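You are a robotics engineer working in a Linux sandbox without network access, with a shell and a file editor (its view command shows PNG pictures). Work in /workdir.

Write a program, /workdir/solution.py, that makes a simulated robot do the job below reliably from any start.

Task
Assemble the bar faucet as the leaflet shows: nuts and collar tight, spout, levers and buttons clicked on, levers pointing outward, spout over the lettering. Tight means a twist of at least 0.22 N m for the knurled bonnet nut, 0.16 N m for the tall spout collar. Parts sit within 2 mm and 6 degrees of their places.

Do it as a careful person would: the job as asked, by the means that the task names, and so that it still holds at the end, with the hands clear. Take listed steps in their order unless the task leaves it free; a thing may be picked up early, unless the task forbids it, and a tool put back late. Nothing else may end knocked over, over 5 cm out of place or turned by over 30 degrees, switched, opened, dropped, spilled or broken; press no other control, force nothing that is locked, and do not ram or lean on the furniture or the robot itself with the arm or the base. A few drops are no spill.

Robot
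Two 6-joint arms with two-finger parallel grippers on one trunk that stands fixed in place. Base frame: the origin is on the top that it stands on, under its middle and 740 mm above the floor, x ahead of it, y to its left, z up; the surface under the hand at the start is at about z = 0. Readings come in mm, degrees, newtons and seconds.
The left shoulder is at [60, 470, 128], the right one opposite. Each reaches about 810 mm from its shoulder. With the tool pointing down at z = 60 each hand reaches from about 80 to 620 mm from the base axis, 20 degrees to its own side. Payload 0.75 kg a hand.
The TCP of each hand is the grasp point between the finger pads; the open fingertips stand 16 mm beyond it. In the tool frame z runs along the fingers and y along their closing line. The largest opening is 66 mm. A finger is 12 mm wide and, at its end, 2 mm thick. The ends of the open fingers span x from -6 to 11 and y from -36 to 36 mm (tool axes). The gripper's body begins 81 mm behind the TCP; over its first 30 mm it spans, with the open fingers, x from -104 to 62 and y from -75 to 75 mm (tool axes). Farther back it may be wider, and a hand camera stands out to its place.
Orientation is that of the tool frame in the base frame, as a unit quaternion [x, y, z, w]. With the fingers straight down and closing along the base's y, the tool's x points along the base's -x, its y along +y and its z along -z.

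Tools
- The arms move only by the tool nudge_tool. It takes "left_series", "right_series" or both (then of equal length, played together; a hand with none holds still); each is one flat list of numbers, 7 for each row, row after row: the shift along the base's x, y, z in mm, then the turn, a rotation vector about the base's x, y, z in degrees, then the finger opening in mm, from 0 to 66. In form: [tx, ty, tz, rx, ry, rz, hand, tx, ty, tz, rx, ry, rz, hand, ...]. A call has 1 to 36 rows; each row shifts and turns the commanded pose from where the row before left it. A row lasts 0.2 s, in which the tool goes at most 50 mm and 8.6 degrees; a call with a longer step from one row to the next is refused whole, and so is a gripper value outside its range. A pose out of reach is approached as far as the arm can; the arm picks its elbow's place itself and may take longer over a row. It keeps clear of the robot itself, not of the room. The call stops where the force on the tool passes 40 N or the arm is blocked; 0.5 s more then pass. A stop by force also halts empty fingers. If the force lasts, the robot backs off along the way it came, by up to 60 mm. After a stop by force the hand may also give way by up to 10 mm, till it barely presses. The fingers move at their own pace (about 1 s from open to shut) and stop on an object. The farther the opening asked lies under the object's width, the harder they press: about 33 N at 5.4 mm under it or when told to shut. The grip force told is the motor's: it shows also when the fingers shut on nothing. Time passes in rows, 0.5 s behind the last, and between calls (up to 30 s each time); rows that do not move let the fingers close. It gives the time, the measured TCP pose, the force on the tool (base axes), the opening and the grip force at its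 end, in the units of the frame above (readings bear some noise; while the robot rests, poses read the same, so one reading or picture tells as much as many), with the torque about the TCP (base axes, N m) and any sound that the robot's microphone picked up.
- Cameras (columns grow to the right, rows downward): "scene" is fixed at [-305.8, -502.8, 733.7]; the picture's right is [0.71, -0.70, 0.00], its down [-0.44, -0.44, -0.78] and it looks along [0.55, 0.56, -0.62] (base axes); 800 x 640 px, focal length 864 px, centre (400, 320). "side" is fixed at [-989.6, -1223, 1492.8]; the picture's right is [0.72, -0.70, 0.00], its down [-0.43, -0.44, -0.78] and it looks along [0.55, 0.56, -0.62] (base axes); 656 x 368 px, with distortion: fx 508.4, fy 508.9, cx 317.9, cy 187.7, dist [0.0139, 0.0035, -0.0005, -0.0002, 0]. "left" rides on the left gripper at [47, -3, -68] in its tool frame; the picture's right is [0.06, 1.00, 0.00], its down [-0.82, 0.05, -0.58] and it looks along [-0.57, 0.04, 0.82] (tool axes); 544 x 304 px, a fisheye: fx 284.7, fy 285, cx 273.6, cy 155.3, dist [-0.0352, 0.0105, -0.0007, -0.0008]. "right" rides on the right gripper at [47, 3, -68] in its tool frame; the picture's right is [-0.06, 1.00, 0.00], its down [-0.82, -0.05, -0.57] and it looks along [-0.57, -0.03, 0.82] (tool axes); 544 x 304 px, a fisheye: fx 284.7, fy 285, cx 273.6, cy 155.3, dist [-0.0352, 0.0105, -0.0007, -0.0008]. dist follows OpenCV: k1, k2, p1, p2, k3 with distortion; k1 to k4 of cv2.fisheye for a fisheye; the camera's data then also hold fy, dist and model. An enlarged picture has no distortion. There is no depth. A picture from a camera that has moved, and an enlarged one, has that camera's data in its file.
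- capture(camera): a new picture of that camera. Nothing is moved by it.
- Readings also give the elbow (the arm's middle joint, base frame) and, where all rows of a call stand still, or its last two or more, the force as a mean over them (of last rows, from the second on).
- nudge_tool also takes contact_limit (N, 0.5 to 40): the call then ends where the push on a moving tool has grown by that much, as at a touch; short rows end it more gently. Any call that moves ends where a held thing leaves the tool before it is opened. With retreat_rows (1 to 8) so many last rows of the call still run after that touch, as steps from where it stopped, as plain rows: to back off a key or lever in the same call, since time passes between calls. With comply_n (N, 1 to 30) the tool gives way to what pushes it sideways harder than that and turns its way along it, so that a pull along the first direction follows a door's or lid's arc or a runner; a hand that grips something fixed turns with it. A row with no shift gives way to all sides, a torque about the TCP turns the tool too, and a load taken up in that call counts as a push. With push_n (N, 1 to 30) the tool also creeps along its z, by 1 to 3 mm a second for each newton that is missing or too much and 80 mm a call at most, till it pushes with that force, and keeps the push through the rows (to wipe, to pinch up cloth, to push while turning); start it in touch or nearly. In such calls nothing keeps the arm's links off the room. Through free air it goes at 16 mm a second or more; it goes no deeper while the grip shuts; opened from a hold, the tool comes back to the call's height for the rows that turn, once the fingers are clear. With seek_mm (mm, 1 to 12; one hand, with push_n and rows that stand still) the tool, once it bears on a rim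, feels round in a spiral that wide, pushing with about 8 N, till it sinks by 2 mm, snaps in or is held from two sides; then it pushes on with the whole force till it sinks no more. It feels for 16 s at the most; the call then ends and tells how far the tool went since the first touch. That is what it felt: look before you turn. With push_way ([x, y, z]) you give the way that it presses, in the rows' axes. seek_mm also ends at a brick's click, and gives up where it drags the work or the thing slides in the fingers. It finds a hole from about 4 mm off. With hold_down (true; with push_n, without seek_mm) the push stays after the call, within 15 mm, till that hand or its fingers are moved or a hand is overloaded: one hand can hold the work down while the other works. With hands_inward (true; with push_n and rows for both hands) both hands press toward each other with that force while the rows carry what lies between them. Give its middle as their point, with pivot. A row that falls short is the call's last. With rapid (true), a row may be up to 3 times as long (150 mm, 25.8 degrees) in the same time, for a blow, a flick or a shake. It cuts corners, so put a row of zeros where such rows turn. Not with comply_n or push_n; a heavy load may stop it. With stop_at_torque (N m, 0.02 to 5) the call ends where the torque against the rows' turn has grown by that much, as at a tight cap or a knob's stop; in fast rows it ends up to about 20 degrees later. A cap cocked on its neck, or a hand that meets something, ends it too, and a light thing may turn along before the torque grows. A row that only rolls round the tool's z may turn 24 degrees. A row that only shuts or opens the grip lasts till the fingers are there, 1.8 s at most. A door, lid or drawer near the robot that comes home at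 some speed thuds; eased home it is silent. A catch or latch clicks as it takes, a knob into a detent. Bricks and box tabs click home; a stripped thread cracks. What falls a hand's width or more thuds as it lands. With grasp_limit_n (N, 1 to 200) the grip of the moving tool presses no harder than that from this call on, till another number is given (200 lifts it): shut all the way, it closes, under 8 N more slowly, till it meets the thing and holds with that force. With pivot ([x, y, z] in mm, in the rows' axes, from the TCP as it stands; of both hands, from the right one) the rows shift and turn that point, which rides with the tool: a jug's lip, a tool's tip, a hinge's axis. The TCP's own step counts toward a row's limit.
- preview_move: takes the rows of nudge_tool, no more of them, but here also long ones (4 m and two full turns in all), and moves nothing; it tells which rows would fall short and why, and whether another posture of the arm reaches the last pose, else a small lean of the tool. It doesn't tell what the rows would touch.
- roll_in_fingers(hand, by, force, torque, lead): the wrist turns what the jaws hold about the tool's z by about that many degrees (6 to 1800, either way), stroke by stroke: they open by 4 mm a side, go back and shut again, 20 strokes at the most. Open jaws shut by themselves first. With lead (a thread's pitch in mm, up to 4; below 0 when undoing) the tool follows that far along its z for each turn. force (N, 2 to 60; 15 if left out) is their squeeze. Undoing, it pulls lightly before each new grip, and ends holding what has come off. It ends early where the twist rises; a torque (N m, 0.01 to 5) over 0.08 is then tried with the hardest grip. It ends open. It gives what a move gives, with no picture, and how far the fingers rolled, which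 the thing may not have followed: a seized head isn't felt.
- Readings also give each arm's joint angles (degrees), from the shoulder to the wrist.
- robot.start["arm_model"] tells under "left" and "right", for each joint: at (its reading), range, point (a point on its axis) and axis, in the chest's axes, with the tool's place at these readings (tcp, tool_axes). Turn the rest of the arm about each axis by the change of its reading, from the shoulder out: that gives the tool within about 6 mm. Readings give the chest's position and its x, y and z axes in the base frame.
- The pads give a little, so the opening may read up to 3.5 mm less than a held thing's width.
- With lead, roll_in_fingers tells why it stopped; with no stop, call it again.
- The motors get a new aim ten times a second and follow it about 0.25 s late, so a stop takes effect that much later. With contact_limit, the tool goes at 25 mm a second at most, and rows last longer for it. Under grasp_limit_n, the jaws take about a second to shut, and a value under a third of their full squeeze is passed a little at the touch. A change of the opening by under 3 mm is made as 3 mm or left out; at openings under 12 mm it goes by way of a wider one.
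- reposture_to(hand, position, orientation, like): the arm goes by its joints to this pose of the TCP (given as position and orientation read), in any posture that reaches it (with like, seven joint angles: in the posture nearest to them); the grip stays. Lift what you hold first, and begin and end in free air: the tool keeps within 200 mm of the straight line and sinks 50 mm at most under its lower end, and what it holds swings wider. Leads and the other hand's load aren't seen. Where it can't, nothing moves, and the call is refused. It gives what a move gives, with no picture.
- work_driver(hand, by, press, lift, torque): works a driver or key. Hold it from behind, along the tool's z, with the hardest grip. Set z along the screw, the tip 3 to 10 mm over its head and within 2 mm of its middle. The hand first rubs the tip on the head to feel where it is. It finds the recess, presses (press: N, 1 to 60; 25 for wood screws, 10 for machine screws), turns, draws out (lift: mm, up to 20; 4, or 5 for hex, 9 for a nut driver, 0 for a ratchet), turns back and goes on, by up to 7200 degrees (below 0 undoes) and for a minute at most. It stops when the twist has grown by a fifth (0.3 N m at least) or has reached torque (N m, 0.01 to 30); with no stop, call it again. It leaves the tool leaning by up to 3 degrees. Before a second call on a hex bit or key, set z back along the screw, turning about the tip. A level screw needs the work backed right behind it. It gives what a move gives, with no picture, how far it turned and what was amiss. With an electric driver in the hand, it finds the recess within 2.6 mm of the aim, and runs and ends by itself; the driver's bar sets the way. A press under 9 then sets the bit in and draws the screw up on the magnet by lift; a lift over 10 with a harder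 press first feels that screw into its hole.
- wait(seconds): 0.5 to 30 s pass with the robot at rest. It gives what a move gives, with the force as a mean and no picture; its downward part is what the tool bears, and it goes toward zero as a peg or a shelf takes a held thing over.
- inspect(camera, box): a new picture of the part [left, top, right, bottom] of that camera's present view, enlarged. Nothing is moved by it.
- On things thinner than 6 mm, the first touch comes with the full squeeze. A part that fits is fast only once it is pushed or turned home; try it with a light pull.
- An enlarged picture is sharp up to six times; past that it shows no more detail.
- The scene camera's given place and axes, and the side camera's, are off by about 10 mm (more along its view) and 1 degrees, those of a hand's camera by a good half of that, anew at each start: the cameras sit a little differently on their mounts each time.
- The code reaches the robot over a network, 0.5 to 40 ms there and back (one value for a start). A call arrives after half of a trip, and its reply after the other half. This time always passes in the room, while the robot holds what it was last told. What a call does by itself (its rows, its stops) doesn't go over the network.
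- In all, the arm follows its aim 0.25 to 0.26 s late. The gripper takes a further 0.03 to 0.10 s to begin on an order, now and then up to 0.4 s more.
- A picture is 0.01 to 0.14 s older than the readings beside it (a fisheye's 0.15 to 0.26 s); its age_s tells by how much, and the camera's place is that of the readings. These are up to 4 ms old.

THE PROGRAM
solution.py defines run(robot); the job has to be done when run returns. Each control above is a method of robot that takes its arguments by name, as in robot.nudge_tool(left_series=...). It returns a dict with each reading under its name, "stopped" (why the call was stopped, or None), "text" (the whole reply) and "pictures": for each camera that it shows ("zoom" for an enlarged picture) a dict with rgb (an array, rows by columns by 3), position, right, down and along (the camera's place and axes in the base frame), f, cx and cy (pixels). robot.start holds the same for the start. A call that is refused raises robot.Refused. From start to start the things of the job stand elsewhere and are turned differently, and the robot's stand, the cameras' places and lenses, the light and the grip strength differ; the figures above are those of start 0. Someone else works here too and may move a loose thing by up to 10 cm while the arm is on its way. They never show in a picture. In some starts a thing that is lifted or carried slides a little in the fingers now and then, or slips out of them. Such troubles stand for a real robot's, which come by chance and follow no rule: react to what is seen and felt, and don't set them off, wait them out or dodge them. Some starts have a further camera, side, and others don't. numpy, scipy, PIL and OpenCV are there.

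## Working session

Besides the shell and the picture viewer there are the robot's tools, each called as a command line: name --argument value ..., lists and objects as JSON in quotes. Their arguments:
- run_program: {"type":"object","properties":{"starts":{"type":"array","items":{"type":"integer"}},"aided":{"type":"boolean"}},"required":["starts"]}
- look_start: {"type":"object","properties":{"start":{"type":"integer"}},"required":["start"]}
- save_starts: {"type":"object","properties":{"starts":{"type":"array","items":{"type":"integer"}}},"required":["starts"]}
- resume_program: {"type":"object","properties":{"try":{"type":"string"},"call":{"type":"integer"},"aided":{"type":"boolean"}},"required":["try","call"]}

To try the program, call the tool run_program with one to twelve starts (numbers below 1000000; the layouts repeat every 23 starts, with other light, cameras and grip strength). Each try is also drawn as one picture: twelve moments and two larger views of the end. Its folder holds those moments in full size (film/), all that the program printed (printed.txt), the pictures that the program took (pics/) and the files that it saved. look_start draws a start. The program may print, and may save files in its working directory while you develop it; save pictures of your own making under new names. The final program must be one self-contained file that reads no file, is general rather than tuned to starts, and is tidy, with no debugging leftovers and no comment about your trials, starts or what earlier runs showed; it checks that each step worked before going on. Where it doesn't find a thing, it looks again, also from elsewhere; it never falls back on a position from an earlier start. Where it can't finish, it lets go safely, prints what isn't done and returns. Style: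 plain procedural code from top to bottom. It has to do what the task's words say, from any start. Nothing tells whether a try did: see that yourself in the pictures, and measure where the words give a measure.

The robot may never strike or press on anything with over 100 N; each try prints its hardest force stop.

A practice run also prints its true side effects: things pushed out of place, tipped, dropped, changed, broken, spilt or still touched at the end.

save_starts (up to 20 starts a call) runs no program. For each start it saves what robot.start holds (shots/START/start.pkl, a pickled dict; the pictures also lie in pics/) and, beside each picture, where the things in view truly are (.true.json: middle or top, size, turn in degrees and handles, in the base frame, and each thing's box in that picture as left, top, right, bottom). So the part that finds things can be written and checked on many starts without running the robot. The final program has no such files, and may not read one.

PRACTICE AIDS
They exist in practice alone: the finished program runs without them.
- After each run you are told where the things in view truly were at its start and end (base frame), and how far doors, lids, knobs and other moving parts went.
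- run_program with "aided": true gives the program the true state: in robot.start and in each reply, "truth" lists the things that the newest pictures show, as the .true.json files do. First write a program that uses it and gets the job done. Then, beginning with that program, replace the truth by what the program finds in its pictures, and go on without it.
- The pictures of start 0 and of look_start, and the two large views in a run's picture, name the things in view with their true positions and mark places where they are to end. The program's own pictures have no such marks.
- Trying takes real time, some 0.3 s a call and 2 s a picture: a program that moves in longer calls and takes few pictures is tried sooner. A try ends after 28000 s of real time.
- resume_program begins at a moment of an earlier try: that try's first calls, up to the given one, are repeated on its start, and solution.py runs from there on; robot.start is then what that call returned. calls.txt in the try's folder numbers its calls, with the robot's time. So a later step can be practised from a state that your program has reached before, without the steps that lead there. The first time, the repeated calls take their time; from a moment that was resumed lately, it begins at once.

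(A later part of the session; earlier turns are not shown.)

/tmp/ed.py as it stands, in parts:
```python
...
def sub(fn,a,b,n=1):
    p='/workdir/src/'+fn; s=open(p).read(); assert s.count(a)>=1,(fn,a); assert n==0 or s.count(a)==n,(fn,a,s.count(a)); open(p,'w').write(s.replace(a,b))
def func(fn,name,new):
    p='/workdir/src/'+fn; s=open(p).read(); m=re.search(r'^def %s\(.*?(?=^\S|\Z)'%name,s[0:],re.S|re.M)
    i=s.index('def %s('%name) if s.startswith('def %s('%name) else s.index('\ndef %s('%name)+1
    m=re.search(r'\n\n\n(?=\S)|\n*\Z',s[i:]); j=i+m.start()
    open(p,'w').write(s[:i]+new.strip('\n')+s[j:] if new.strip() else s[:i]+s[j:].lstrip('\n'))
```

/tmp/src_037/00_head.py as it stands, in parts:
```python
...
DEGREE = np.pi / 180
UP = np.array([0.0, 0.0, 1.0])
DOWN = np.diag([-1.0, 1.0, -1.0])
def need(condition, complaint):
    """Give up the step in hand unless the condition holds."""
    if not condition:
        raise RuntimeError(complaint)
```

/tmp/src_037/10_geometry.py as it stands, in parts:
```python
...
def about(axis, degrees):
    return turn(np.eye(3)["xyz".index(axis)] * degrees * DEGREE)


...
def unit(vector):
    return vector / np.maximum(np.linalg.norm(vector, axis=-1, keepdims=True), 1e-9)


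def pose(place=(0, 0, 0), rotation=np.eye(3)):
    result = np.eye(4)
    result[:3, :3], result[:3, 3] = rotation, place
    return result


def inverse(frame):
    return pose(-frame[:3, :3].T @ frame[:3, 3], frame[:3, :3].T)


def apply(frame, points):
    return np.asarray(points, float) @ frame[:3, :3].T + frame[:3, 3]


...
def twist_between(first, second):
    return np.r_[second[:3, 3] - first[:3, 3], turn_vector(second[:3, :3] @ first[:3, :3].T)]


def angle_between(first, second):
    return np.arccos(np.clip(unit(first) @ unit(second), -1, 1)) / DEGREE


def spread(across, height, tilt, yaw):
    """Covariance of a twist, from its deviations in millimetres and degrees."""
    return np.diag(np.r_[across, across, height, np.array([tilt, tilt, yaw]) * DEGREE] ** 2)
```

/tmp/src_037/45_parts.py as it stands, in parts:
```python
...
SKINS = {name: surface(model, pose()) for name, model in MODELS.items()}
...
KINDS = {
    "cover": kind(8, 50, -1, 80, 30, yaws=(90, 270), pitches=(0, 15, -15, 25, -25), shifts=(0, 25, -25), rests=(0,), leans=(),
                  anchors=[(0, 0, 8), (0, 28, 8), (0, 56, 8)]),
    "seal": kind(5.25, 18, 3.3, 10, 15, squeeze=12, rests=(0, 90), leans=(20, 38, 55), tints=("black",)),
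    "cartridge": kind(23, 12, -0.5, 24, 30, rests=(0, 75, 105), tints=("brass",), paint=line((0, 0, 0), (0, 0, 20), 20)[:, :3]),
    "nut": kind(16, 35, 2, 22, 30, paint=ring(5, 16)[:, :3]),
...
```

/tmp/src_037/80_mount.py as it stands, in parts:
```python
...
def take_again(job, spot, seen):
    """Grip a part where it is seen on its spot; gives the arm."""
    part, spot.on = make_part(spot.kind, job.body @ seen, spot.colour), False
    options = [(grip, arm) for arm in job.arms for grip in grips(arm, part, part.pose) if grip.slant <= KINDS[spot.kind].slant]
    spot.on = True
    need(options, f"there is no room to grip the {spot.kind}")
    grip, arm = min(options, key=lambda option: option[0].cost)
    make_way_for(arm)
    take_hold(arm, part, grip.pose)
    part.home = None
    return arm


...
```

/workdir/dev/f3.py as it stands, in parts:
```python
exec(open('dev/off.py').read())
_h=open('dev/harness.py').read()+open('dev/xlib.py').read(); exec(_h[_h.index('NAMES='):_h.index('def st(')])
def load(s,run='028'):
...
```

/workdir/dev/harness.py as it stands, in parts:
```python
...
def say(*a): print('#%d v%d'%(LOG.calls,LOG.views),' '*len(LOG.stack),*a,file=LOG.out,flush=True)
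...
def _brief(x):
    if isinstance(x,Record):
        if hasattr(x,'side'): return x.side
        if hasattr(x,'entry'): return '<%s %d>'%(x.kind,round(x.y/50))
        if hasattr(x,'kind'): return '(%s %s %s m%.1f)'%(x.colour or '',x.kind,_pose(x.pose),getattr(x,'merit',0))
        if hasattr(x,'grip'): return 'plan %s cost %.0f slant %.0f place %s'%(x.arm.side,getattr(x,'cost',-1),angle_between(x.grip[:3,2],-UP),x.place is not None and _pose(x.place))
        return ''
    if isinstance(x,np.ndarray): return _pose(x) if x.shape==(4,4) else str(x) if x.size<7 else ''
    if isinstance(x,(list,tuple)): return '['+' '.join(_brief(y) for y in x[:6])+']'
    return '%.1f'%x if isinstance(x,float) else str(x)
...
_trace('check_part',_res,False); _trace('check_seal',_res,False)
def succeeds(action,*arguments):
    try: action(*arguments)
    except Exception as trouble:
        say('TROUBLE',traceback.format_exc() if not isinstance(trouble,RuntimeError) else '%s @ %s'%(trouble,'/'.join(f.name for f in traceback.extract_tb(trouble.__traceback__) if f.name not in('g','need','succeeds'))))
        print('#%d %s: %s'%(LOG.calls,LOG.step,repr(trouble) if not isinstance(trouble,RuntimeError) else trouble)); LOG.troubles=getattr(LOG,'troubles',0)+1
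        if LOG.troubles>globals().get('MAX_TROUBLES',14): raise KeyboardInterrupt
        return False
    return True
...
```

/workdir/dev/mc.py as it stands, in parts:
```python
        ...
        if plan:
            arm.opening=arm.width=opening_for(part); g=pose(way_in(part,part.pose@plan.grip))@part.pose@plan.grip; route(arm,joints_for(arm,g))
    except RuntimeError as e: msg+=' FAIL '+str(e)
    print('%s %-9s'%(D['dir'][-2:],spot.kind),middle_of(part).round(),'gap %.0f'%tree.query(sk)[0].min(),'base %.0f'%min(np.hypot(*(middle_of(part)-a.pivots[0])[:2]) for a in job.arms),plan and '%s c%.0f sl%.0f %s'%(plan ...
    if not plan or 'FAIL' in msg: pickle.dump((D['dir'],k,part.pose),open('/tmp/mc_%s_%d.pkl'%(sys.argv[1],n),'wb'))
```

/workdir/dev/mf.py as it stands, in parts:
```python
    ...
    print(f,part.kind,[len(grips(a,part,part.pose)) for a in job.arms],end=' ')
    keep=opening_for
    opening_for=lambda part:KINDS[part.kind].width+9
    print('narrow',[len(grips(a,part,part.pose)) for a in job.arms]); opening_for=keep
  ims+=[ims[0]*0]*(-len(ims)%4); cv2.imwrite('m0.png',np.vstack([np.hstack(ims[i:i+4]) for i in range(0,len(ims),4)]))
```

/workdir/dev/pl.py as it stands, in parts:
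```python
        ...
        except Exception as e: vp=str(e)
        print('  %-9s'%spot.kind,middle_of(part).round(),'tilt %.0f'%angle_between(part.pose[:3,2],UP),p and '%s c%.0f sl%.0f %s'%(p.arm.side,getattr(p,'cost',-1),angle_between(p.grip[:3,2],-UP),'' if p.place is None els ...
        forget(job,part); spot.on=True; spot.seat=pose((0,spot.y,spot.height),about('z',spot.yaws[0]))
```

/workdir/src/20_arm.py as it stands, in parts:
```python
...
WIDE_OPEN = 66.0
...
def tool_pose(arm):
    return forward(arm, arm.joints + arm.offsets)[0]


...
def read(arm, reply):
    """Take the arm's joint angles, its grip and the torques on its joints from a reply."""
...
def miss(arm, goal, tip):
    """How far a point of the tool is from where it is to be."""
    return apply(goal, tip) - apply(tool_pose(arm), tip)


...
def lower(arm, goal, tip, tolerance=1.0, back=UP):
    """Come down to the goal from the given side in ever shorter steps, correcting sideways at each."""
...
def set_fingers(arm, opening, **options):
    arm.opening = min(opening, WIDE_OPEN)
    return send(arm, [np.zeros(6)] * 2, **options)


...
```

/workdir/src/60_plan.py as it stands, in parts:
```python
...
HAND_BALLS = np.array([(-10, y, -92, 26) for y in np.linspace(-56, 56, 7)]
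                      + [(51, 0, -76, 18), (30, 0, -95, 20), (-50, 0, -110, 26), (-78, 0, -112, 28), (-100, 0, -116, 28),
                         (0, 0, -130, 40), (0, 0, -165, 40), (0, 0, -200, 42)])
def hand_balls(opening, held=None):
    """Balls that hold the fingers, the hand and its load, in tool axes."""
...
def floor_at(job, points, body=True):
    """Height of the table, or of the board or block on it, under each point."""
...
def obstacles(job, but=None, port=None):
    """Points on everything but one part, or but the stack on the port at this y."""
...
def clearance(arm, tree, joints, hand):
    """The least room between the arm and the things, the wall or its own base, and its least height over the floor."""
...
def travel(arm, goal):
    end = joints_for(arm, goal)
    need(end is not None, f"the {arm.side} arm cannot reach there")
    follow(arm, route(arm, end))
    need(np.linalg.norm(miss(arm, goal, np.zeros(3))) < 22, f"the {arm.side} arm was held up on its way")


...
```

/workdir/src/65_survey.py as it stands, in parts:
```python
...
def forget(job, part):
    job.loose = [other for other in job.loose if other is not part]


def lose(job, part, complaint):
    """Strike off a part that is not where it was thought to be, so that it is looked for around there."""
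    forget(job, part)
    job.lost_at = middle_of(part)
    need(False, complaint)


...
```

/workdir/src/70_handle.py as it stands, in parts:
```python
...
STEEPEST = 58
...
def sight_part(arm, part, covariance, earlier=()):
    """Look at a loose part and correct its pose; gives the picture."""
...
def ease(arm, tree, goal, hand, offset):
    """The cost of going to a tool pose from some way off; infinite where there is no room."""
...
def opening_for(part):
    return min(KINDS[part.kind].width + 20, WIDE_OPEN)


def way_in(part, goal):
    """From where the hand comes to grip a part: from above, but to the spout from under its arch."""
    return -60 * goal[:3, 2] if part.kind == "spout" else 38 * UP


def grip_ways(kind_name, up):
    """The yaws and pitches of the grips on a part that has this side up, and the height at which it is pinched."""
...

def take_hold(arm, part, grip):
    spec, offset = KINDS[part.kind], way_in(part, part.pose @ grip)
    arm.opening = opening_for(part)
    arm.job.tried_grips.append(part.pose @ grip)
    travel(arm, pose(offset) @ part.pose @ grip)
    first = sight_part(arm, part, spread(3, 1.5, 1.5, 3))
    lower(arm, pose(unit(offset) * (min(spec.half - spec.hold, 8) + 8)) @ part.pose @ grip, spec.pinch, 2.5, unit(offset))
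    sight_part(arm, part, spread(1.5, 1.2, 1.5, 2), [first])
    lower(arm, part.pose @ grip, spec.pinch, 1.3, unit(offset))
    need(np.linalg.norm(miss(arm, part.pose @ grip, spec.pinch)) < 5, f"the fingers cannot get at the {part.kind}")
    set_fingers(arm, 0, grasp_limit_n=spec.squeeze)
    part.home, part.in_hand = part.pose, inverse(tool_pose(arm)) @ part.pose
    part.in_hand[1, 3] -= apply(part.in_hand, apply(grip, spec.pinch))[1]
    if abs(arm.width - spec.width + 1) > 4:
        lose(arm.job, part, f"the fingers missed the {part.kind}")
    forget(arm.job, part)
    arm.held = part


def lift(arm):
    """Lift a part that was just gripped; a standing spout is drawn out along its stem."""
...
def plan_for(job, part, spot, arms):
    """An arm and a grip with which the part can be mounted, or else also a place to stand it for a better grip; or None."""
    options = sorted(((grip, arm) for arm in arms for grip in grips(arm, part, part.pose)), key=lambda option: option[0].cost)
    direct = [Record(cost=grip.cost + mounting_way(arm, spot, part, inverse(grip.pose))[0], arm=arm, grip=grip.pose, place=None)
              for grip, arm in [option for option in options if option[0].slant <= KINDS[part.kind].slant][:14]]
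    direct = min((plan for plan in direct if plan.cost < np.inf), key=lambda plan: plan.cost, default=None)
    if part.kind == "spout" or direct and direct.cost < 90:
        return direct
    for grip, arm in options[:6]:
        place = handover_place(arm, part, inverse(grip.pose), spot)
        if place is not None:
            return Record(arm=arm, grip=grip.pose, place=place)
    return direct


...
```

View /workdir/m0.png

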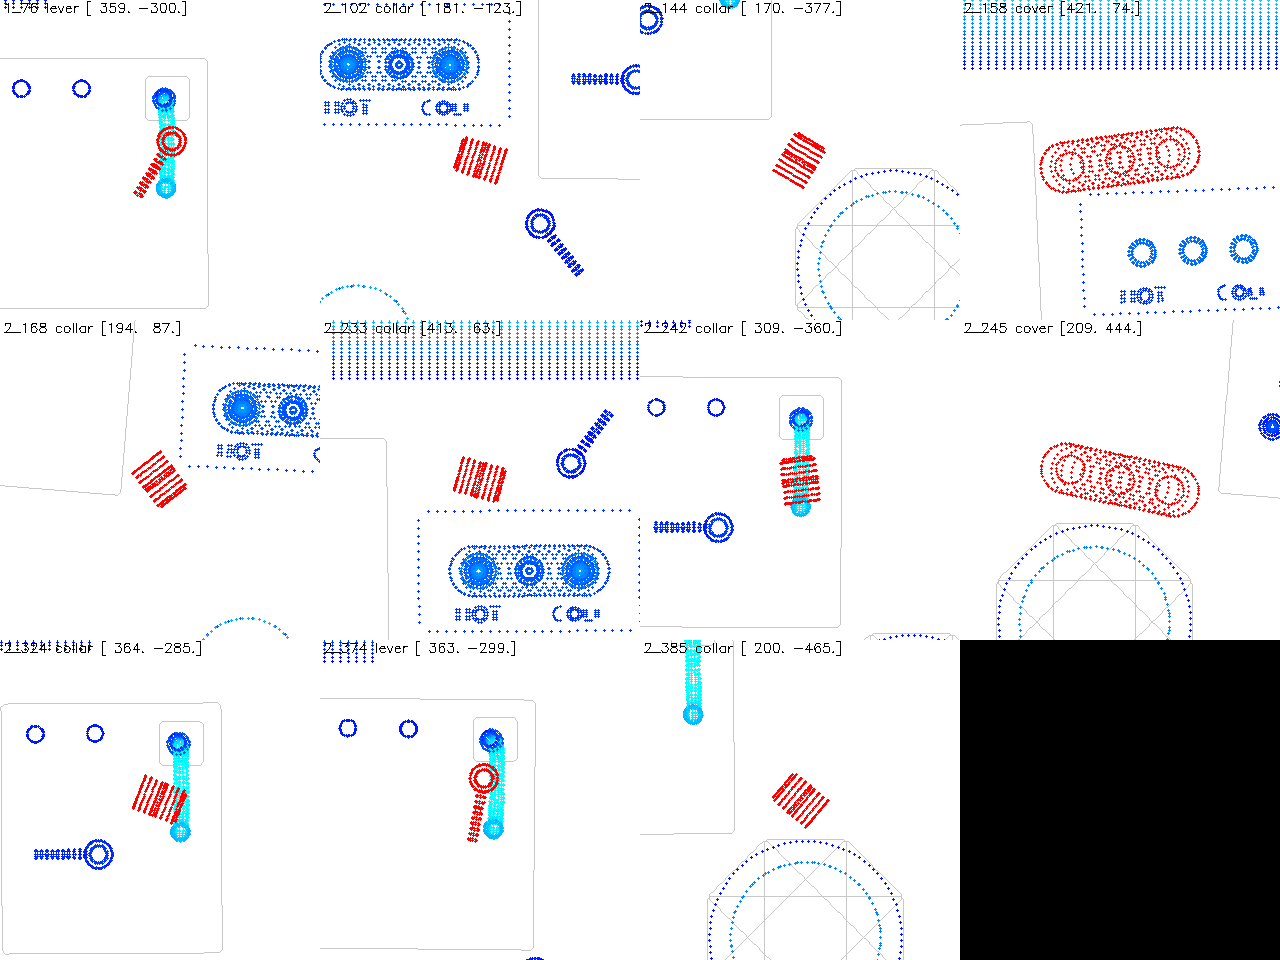

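```bash
cd /workdir && python - <<'E'
exec(open('dev/ed.py').read())
func('70_handle.py','opening_for','')
func('70_handle.py','grips','''
def grips(arm, part, frame, spare=20):
    """The grips that the arm has room for on a part that lies so, best first: tool poses in the part's axes.
    The fingers open by so much more than the part's width, and by less where it is tight."""
    spec, up = KINDS[part.kind], frame[2, :3]
    opening = min(spec.width + spare, WIDE_OPEN)
    tree, hand = obstacles(arm.job, but=part), hand_balls(opening)
    yaws, pitches, hold = grip_ways(part.kind, up)
    choices, own = [], cKDTree(SKINS[part.kind])
    for yaw, pitch, shift in product(yaws, pitches, spec.shifts):
        pinched = (0, shift, hold * np.clip(2 * np.cos(pitch * DEGREE), -1, 1))
        grip = pose(pinched, about("z", yaw) @ about("y", pitch) @ DOWN) @ pose(-spec.pinch)
        tips = apply(frame @ grip, hand[hand[:, 2] > 0, :3])
        grip = pose(up * np.clip(2.5 - (tips[:, 2] - floor_at(arm.job, tips)).min(), 0, 2.5)) @ grip
        steepness = angle_between(-grip[:3, 2], up)
        if steepness < STEEPEST and (own.query(apply(grip, HAND_BALLS[:, :3]))[0] > HAND_BALLS[:, 3] + 8).all():
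            cost = ease(arm, tree, frame @ grip, hand, way_in(part, frame @ grip)) + 0.5 * abs(pitch) + 0.2 * steepness
            cost += 0.015 * shift ** 2 + 40 * (abs(pitch) > STEEPEST) + (20 - spare)
            cost += 30 * sum(abs(twist_between(tried, frame @ grip) * np.repeat([1, 40], 3)).max() < 15 for tried in arm.job.tried_grips)
            choices.append(Record(cost=cost, pose=grip, slant=abs(pitch), opening=opening))
    choices = sorted((choice for choice in choices if choice.cost < np.inf), key=lambda choice: choice.cost)
    return choices if choices or spare < 20 else grips(arm, part, frame, 9)
''')
func('70_handle.py','take_hold','''
def take_hold(arm, part, grip):
    """Come at a part, correcting its pose twice on the way, and shut the fingers on it."""
    spec, offset = KINDS[part.kind], way_in(part, part.pose @ grip.pose)
    arm.opening = grip.opening
    arm.job.tried_grips.append(part.pose @ grip.pose)
    travel(arm, pose(offset) @ part.pose @ grip.pose)
    first = sight_part(arm, part, spread(3, 1.5, 1.5, 3))
    lower(arm, pose(unit(offset) * (min(spec.half - spec.hold, 8) + 8)) @ part.pose @ grip.pose, spec.pinch, 2.5, unit(offset))
    sight_part(arm, part, spread(1.5, 1.2, 1.5, 2), [first])
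    lower(arm, part.pose @ grip.pose, spec.pinch, 1.3, unit(offset))
    need(np.linalg.norm(miss(arm, part.pose @ grip.pose, spec.pinch)) < 5, f"the fingers cannot get at the {part.kind}")
    set_fingers(arm, 0, grasp_limit_n=spec.squeeze)
    part.home, part.in_hand = part.pose, inverse(tool_pose(arm)) @ part.pose
    part.in_hand[1, 3] -= apply(part.in_hand, apply(grip.pose, spec.pinch))[1]
    if abs(arm.width - spec.width + 1) > 4:
        lose(arm.job, part, f"the fingers missed the {part.kind}")
    forget(arm.job, part)
    arm.held = part
''')
sub('70_handle.py',"arm=arm, grip=grip.pose, place=None)","arm=arm, grip=grip, place=None)")
sub('70_handle.py',"Record(arm=arm, grip=grip.pose, place=place)","Record(arm=arm, grip=grip, place=place)")
sub('80_mount.py',"take_hold(arm, part, grip.pose)","take_hold(arm, part, grip)")
sub('45_parts.py',"""pitches=(0, 15, -15, 25, -25), shifts=(0, 25, -25), rests=(0,), leans=(),
                  anchors=""","""pitches=(0, 15, -15, 25, -25, 40, -40), shifts=(0, 25, -25, 48, -48),
                  rests=(0,), leans=(), anchors=""")
s=open('dev/harness.py').read()
s=s.replace("angle_between(x.grip[:3,2],-UP)","x.grip.slant").replace("        if hasattr(x,'grip'):","        if hasattr(x,'opening'): return 'grip %s sl%d open %d'%(x.pose[:3,3],x.slant,x.opening)\n        if hasattr(x,'grip'):")
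s=s.replace("def succeeds(","""_route=route
def route(arm,end):
    path=_route(arm,end); tree,hand=obstacles(arm.job),hand_balls(max(arm.width,arm.opening),arm.held)
    r=[min(clearance(arm,tree,j,hand)) for j in [arm.joints+arm.offsets]+path]
    if min(r)<min(r[0],r[-1],8)-3: say('tight route %.0f %.0f %.0f'%(r[0],min(r),r[-1]))
    return path
def succeeds(""",1)
open('dev/harness.py','w').write(s)
for f in('dev/mc.py','dev/pl.py'):
    s=open(f).read().replace("angle_between(plan.grip[:3,2],-UP)","plan.grip.slant").replace("angle_between(p.grip[:3,2],-UP)","p.grip.slant").replace("opening_for(part)","plan.grip.opening").replace("@plan.grip)","@plan.grip.pose)").replace("@plan.grip;","@plan.grip.pose;"); open(f,'w').write(s)
s=open('dev/mf.py').read().replace("    keep=opening_for\n    opening_for=lambda part:KINDS[part.kind].width+9\n","").replace("print('narrow',[len(grips(a,part,part.pose)) for a in job.arms]); opening_for=keep","p=plan_for(job,part,spot,job.arms); print(p and (p.grip.slant,p.grip.opening,p.grip.pose[:3,3],p.place is None))"); open('dev/mf.py','w').write(s)
E
grep -n "opening_for" src/*.py; python dev/mf.py; python dev/pl.py 037_start25 037_start27
```

```text
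/tmp/mc_1_76.pkl lever [0, 0] None
/tmp/mc_2_102.pkl collar [0, 1] (105, 44, array([ 0.  , 12.45, -5.09]), False)
/tmp/mc_2_144.pkl collar [0, 4] (45, 44, array([ 0.  ,  6.15, 20.82]), False)
/tmp/mc_2_158.pkl cover [0, 0] None
/tmp/mc_2_168.pkl collar [3, 1] (120, 44, array([  0.  ,   8.74, -18.86]), False)
/tmp/mc_2_233.pkl collar [4, 0] (120, 44, array([  0.  ,   8.74, -18.86]), False)
/tmp/mc_2_242.pkl collar [0, 0] None
/tmp/mc_2_245.pkl cover [0, 0] None
/tmp/mc_2_324.pkl collar [0, 2] (135, 44, array([  0.  ,   6.15, -20.82]), False)
/tmp/mc_2_374.pkl lever [0, 1] (45, 37, array([10.17, -3.7 ,  6.15]), False)
/tmp/mc_2_385.pkl collar [0, 0] None
037_start25 wall 580.4575208026484
  cover     [115. 310.   8.] tilt 0 left c42 sl25  vp d224 lean 30 1.5s
  seal      [368.   8.   4.] tilt 0 left c17 sl0  vp d154 lean 0 3.4s
  seal      [209. 380.   5.] tilt 0 left c31 sl15  vp d154 lean 15 5.0s
  seal      [175.  54.   4.] tilt 0 right c17 sl0  vp d154 lean 0 3.5s
  cartridge [278. 254.  33.] tilt 0 left c14 sl0  vp d168 lean 0 5.0s
  cartridge [366.  75.  27.] tilt 3 left c-1 sl0 place [140. -15.] vp d168 lean 0 3.8s
  nut       [411. -89.  16.] tilt 0 right c15 sl0  vp d166 lean 0 3.8s
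  nut       [ 232. -432.   18.] tilt 2 right c31 sl15  vp d206 lean 0 4.5s
  collar    [  67. -299.   17.] tilt 90 right c85 sl45  vp d170 lean 15 0.6s
  lever     [ 261. -256.   25.] tilt 0 right c16 sl0  vp d186 lean 0 1.3s
  lever     [ 100. -197.   15.] tilt 0 right c16 sl0  vp d186 lean 0 0.9s
  button    [ 382. -216.   14.] tilt 0 right c15 sl0  vp d154 lean 0 4.4s
  button    [ 381. -276.   14.] tilt 0 right c14 sl0  vp d154 lean 0 4.1s
  spout     [ 325. -361.  117.] tilt 2 right c63 sl48  vp d224 lean 0 0.5s
037_start27 wall 630.0
  cover     [487. 301.  15.] tilt 6 left c17 sl0  vp d224 lean 0 1.3s
  seal      [214.   6.   4.] tilt 0 left c18 sl0  vp d154 lean 0 3.4s
  seal      [273. 384.   9.] tilt 51 left c41 sl15  vp d154 lean 0 0.7s
  seal      [171. 435.   5.] tilt 0 left c-1 sl30 place [185.  15.] vp d244 lean 0 2.9s
  cartridge [396. 161.  35.] tilt 1 left c14 sl0  vp d168 lean 0 4.0s
  cartridge [321. 312.  33.] tilt 1 left c-1 sl0 place [155.  15.] vp d168 lean 0 5.3s
  nut       [215. -64.  15.] tilt 0 left c16 sl0  vp d166 lean 0 4.0s
  nut       [ 332. -369.   14.] tilt 1 right c23 sl0  vp d166 lean 10 5.1s
  collar    [ 236. -380.   18.] tilt 90 right c-1 sl75 place [170.  15.] vp d170 lean 0 0.9s
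  lever     [ 313. -202.   24.] tilt 0 right c31 sl15  vp d186 lean 0 0.9s
  lever     [452.  57.  14.] tilt 0 left c32 sl15  vp d186 lean 0 1.0s
  button    [ 433. -161.   15.] tilt 0 right c-1 sl0 place [200.   0.] vp d154 lean 0 4.0s
  button    [ 433. -222.   14.] tilt 0 right c14 sl0  vp d154 lean 0 5.0s
  spout     [ 376. -306.  115.] tilt 3 right c63 sl48  vp d224 lean 0 0.6s
```

```bash
cd /workdir && grep -h "TROUBLE" runs/03[2-7]_*/log.txt /dev/null -H | grep -v start25 | cut -c1-190; grep -H "heard" runs/03[5-7]_*/log.txt | grep -v "snap" | cut -c1-170 | head -30
```

```text
runs/032_start1/log.txt:#459 v214  TROUBLE the nut does not sit right @ carry_out/check/check_part
runs/032_start1/log.txt:#466 v217  TROUBLE the nut is no longer there @ carry_out/fetch/examine/lose
runs/032_start1/log.txt:#554 v251  TROUBLE the nut does not go on @ carry_out/put_on
runs/032_start1/log.txt:#638 v279  TROUBLE the nut does not go on @ carry_out/put_on
runs/032_start1/log.txt:#722 v304  TROUBLE the nut does not go on @ carry_out/put_on
runs/032_start1/log.txt:#804 v329  TROUBLE the nut does not go on @ carry_out/put_on
runs/032_start1/log.txt:#886 v356  TROUBLE the nut does not go on @ carry_out/put_on
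runs/032_start1/log.txt:#963 v381  TROUBLE the nut does not go on @ carry_out/put_on
runs/032_start2/log.txt:#271 v151  TROUBLE the seal is no longer there @ carry_out/fetch/pick/take_hold/sight_part/lose
runs/032_start2/log.txt:#749 v277  TROUBLE the lever is no longer there @ carry_out/fetch/examine/lose
runs/032_start3/log.txt:#207 v128  TROUBLE the seal is no longer there @ carry_out/fetch/examine/lose
runs/032_start3/log.txt:#225 v141  TROUBLE the left arm was held up on its way @ carry_out/fetch/examine/travel
runs/032_start3/log.txt:#428 v218  TROUBLE the cartridge is no longer there @ carry_out/fetch/pick/take_hold/sight_part/lose
runs/032_start3/log.txt:#586 v260  TROUBLE the nut slipped out of the fingers @ carry_out/fetch/pick/rise/follow/send
runs/032_start3/log.txt:#1044 v394  TROUBLE Traceback (most recent call last):
runs/032_start3/log.txt:#1051 v397  TROUBLE Traceback (most recent call last):
runs/032_start3/log.txt:#1068 v402  TROUBLE the spout is no longer there @ carry_out/fetch/examine/sight_part/lose
runs/032_start3/log.txt:#1233 v523  TROUBLE no spout is to be seen @ carry_out/fetch/find
runs/032_start3/log.txt:#1354 v607  TROUBLE no spout is to be seen @ carry_out/fetch/find
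runs/032_start3/log.txt:#1471 v687  TROUBLE no spout is to be seen @ carry_out/fetch/find
runs/032_start3/log.txt:#1588 v767  TROUBLE no spout is to be seen @ carry_out/fetch/find
runs/032_start3/log.txt:#1714 v856  TROUBLE no spout is to be seen @ carry_out/fetch/find
runs/032_start3/log.txt:#1829 v934  TROUBLE no spout is to be seen @ carry_out/fetch/find
runs/032_start4/log.txt:#245 v144  TROUBLE the left arm was held up on its way @ carry_out/fetch/examine/travel
runs/032_start4/log.txt:#252 v146  TROUBLE the left arm was held up on its way @ carry_out/fetch/examine/travel
runs/032_start4/log.txt:#266 v152  TROUBLE the left arm was held up on its way @ carry_out/fetch/pick/take_hold/travel
runs/032_start4/log.txt:#282 v159  TROUBLE the left arm was held up on its way @ carry_out/fetch/pick/take_hold/travel
runs/032_start4/log.txt:#290 v161  TROUBLE the left arm was held up on its way @ carry_out/fetch/examine/travel
runs/032_start4/log.txt:#297 v163  TROUBLE the left arm was held up on its way @ carry_out/fetch/examine/travel
runs/032_start4/log.txt:#309 v168  TROUBLE the left arm was held up on its way @ carry_out/fetch/examine/travel
runs/032_start4/log.txt:#324 v175  TROUBLE the left arm was held up on its way @ carry_out/fetch/pick/take_hold/travel
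runs/035_start1/log.txt:#559 v230  TROUBLE the nut slipped out of the fingers @ carry_out/fetch/lift/rise/follow/send
runs/035_start1/log.txt:#802 v292  TROUBLE the lever is no longer there @ carry_out/fetch/examine/lose
runs/035_start1/log.txt:#1054 v380  TROUBLE the spout does not go on @ carry_out/put_on
runs/035_start1/log.txt:#1121 v394  TROUBLE the spout does not go on @ carry_out/put_on
runs/035_start1/log.txt:#1185 v408  TROUBLE the spout does not go on @ carry_out/put_on
runs/035_start1/log.txt:#1245 v422  TROUBLE the spout does not go on @ carry_out/put_on
runs/035_start1/log.txt:#1313 v436  TROUBLE the spout does not go on @ carry_out/put_on
runs/035_start1/log.txt:#1382 v450  TROUBLE the spout does not go on @ carry_out/put_on
runs/035_start1/log.txt:#1444 v464  TROUBLE the spout does not go on @ carry_out/put_on
runs/035_start1/log.txt:#1507 v478  TROUBLE the spout does not go on @ carry_out/put_on
runs/035_start3/log.txt:#361 v176  TROUBLE the cartridge is no longer there @ carry_out/fetch/examine/lose
runs/035_start3/log.txt:#405 v191  TROUBLE the cartridge is no longer there @ carry_out/fetch/examine/lose
runs/035_start3/log.txt:#420 v201  TROUBLE the cartridge is no longer there @ carry_out/fetch/examine/lose
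runs/035_start3/log.txt:#432 v206  TROUBLE the cartridge is no longer there @ carry_out/fetch/examine/lose
runs/035_start3/log.txt:#741 v285  TROUBLE the lever is no longer there @ carry_out/fetch/take_hold/sight_part/lose
runs/035_start3/log.txt:#773 v303  TROUBLE the lever slipped out of the fingers @ carry_out/put_on/bring_over/travel/follow/send
runs/035_start3/log.txt:#852 v338  TROUBLE there is no room to mount the lever as it is held @ carry_out/put_on/aim_at
runs/035_start4/log.txt:#366 v194  TROUBLE there is no room to mount the cartridge as it is held @ carry_out/put_on/aim_at
runs/035_start4/log.txt:#396 v204  TROUBLE there is no room to mount the cartridge as it is held @ carry_out/put_on/aim_at
runs/035_start4/log.txt:#429 v216  TROUBLE there is no room to mount the cartridge as it is held @ carry_out/put_on/aim_at
runs/035_start4/log.txt:#462 v227  TROUBLE there is no room to mount the cartridge as it is held @ carry_out/put_on/aim_at
runs/035_start6/log.txt:#208 v130  TROUBLE the seal is no longer there @ carry_out/fetch/examine/lose
runs/035_start6/log.txt:#1001 v374  TROUBLE the spout does not go on @ carry_out/put_on
runs/035_start6/log.txt:#1062 v388  TROUBLE the spout does not go on @ carry_out/put_on
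runs/035_start6/log.txt:#1120 v402  TROUBLE the spout does not go on @ carry_out/put_on
runs/035_start6/log.txt:#1179 v416  TROUBLE the spout does not go on @ carry_out/put_on
runs/035_start6/log.txt:#1239 v430  TROUBLE the spout does not go on @ carry_out/put_on
runs/035_start6/log.txt:#1297 v444  TROUBLE the spout does not go on @ carry_out/put_on
runs/035_start6/log.txt:#1355 v458  TROUBLE the spout does not go on @ carry_out/put_on
runs/035_start6/log.txt:#1414 v472  TROUBLE the spout does not go on @ carry_out/put_on
runs/037_start10/log.txt:#317 v161  TROUBLE the cartridge is no longer there @ carry_out/fetch/examine/lose
runs/037_start23/log.txt:#846 v313  TROUBLE the button is no longer there @ carry_out/fetch/examine/lose
runs/037_start26/log.txt:#332 v171  TROUBLE the cartridge is no longer there @ carry_out/fetch/examine/lose
runs/037_start28/log.txt:#183 v117  TROUBLE the cover slipped out of the fingers @ carry_out/put_on/travel/follow/send
runs/037_start28/log.txt:#264 v149  TROUBLE the seal is no longer there @ carry_out/fetch/examine/lose
runs/037_start30/log.txt:#811 v299  TROUBLE the button is no longer there @ carry_out/fetch/examine/lose
runs/037_start9/log.txt:#280 v158  TROUBLE the seal is no longer there @ carry_out/fetch/take_hold/sight_part/lose
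runs/035_start3/log.txt:#1098 v419    !! heard: pop
runs/037_start11/log.txt:#982 v359     !! heard: pop
```

```bash
cd /workdir && ./mk && cat dev/rs.py | head -40
```

```text
# rs.py RUN call [python to run on job before going on] -> dev/_rs.py, an experiment that resumes a run's state
exec(open('dev/off.py').read())
import base64,zlib
D=open_run(sys.argv[1]); call=int(sys.argv[2]); w=[w for w in D['world'] if w['call']<=call][-1]; print(w['call'],w['tag'])
start={k:v for k,v in D['start'].items() if k not in('pictures','truth')}
start['pictures']={s:{**D['start']['pictures'][s],'rgb':np.zeros_like(D['start']['pictures'][s]['rgb'])} for s in('left','right')}
blob=base64.b64encode(zlib.compress(pickle.dumps((start,w)))).decode()
open('dev/_rs.py','w').write('''
def experiment(robot):
    import base64,zlib
    start,w=pickle.loads(zlib.decompress(base64.b64decode(%r)))
    now=robot.start; robot.start=start
    job=LOG.job=Record(robot=robot,snaps=0,surveys=1,tried_grips=[],lost_at=None,dropped_at=None,**{k:w[k] for k in('body','slabs','fixtures','leaflet','steps','loose','wall')})
    _rec('start',start=start)
    job.arms=[make_arm(job,s) for s in('left','right')]
    for a,s in zip(job.arms,w['arms']): vars(a).update(s)
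    for s in job.steps: s.snaps=0
    globals()['call'](job,'wait',seconds=0.5)
%s
    assemble(job)
    any(succeeds(finish, job) for _ in range(3))
    print([s.name for s in job.steps if not s.done])
'''%(blob,'\n'.join('    '+l for l in (sys.argv[3] if len(sys.argv)>3 else '').split('\n'))))
```

run_program --starts '[25,50]'

```text
start 25: the program ran to its end; ended at 1437 s after 942 calls; force stops 0; side effects: none; picture: runs/038_start25/film.png
truly, at the start (base frame, mm): brass tap body middle [275.0, -40.0, 36.0], turned -90.0 degrees; chrome deck cover middle [112.0, 312.0, 8.0], turned -114.0 degrees; seat seal middle [173.0, 56.0, 5.0], turned -58.0 degrees; seat seal middle [366.0, 9.0, 5.0], turned -154.0 degrees; seat seal middle [205.0, 381.0, 5.0], turned -103.0 degrees; valve cartridge middle [275.0, 255.0, 33.0], turned -90.0 degrees; valve cartridge middle [365.0, 79.0, 23.0], turned 113.0 degrees; knurled bonnet nut middle [409.0, -87.0, 16.0], turned -84.0 degrees; knurled bonnet nut middle [230.0, -431.0, 16.0], turned -109.0 degrees; tall spout collar middle [66.0, -298.0, 18.0], turned -33.0 degrees; red banded lever middle [260.0, -252.0, 24.0], turned -90.0 degrees; blue banded lever middle [97.0, -197.0, 14.0], turned -142.0 degrees; index button middle [380.0, -215.0, 16.0], turned -90.0 degrees; index button middle [380.0, -275.0, 16.0], turned -90.0 degrees; gooseneck spout middle [325.0, -360.0, 100.0], turned -90.0 degrees; leaflet middle [559.0, -33.0, 133.0], turned -91.0 degrees
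truly, at the end (base frame, mm): brass tap body middle [272.0, -43.0, 36.0], turned -91.0 degrees; chrome deck cover middle [272.0, -42.0, 44.0], turned 90.0 degrees; seat seal middle [273.0, 8.0, 51.0], turned -105.0 degrees; seat seal middle [272.0, -43.0, 51.0], turned -96.0 degrees; seat seal middle [272.0, -93.0, 51.0], turned 27.0 degrees; valve cartridge middle [273.0, 8.0, 80.0], turned -117.0 degrees; valve cartridge middle [272.0, -93.0, 80.0], turned 67.0 degrees; knurled bonnet nut middle [273.0, 8.0, 70.0], turned -96.0 degrees; knurled bonnet nut middle [272.0, -94.0, 70.0], turned 119.0 degrees; tall spout collar middle [272.0, -43.0, 76.0], turned -10.0 degrees; red banded lever middle [273.0, 33.0, 101.0], turned -90.0 degrees; blue banded lever middle [272.0, -118.0, 101.0], turned -90.0 degrees; index button middle [273.0, 8.0, 116.0], turned -78.0 degrees; index button middle [272.0, -94.0, 116.0], turned -61.0 degrees; gooseneck spout middle [231.0, -44.0, 146.0], turned -89.0 degrees; spout parts board middle [285.0, -290.0, 27.0], turned -90.0 degrees
#513 nut-1: the nut slipped out of the fingers
The faucet is assembled.
calls 942 pics 342 real 1934 cpu 250

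start 50: the program ran to its end; ended at 1438 s after 967 calls; force stops 0; side effects: none; picture: runs/038_start50/film.png
truly, at the start (base frame, mm): brass tap body middle [321.0, 10.0, 36.0], turned -92.0 degrees; chrome deck cover middle [490.0, 291.0, 15.0], turned -21.0 degrees; seat seal middle [175.0, 429.0, 5.0], turned 40.0 degrees; seat seal middle [212.0, 1.0, 5.0], turned 53.0 degrees; seat seal middle [278.0, 378.0, 9.0], turned -145.0 degrees; valve cartridge middle [325.0, 305.0, 33.0], turned -90.0 degrees; valve cartridge middle [398.0, 154.0, 33.0], turned 80.0 degrees; knurled bonnet nut middle [329.0, -371.0, 16.0], turned 30.0 degrees; knurled bonnet nut middle [213.0, -68.0, 16.0], turned -81.0 degrees; tall spout collar middle [232.0, -382.0, 18.0], turned -175.0 degrees; red banded lever middle [310.0, -202.0, 24.0], turned -90.0 degrees; blue banded lever middle [452.0, 47.0, 14.0], turned -118.0 degrees; index button middle [430.0, -165.0, 16.0], turned -90.0 degrees; index button middle [430.0, -225.0, 16.0], turned -90.0 degrees; gooseneck spout middle [375.0, -310.0, 100.0], turned -90.0 degrees; spout parts board middle [335.0, -240.0, 27.0], turned -90.0 degrees
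truly, at the end (base frame, mm): brass tap body middle [320.0, 11.0, 36.0], turned -92.0 degrees; chrome deck cover middle [320.0, 11.0, 44.0], turned -92.0 degrees; seat seal middle [323.0, 61.0, 51.0], turned 77.0 degrees; valve cartridge middle [318.0, -40.0, 80.0], turned -137.0 degrees; valve cartridge middle [322.0, 62.0, 80.0], turned 91.0 degrees; knurled bonnet nut middle [318.0, -40.0, 70.0], turned -151.0 degrees; knurled bonnet nut middle [322.0, 61.0, 70.0], turned -141.0 degrees; tall spout collar middle [320.0, 11.0, 76.0], turned -89.0 degrees; red banded lever middle [323.0, 86.0, 101.0], turned -91.0 degrees; blue banded lever middle [317.0, -65.0, 101.0], turned -92.0 degrees; index button middle [322.0, 61.0, 116.0], turned -61.0 degrees; index button middle [318.0, -40.0, 116.0], turned -62.0 degrees; gooseneck spout middle [279.0, 11.0, 146.0], turned -91.0 degrees; valve parts board middle [335.0, 260.0, 5.0], turned -90.0 degrees; spout parts board middle [335.0, -240.0, 27.0], turned -90.0 degrees
The faucet is assembled.
calls 967 pics 340 real 1847 cpu 210
```

```bash
cd /workdir && grep -H "tight route\|!!" runs/038*/log.txt | grep -v "heard: snap\|torque against" | cut -c1-200
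```

```text
runs/038_start25/log.txt:#488 v220     !! stopped in row 24 (left hand): the torque grew by the amount asked
runs/038_start25/log.txt:#513 v226     !! stopped in row 7 (right hand): the held thing left the tool
runs/038_start25/log.txt:#604 v248     !! stopped in row 25 (right hand): the torque grew by the amount asked
runs/038_start25/log.txt:#685 v266     !! stopped in row 18 (right hand): the torque grew by the amount asked
runs/038_start50/log.txt:#480 v215     !! stopped in row 22 (left hand): the torque grew by the amount asked
runs/038_start50/log.txt:#572 v233     !! stopped in row 23 (right hand): the torque grew by the amount asked
runs/038_start50/log.txt:#698 v258     !! stopped in row 23 (left hand): the torque grew by the amount asked
```

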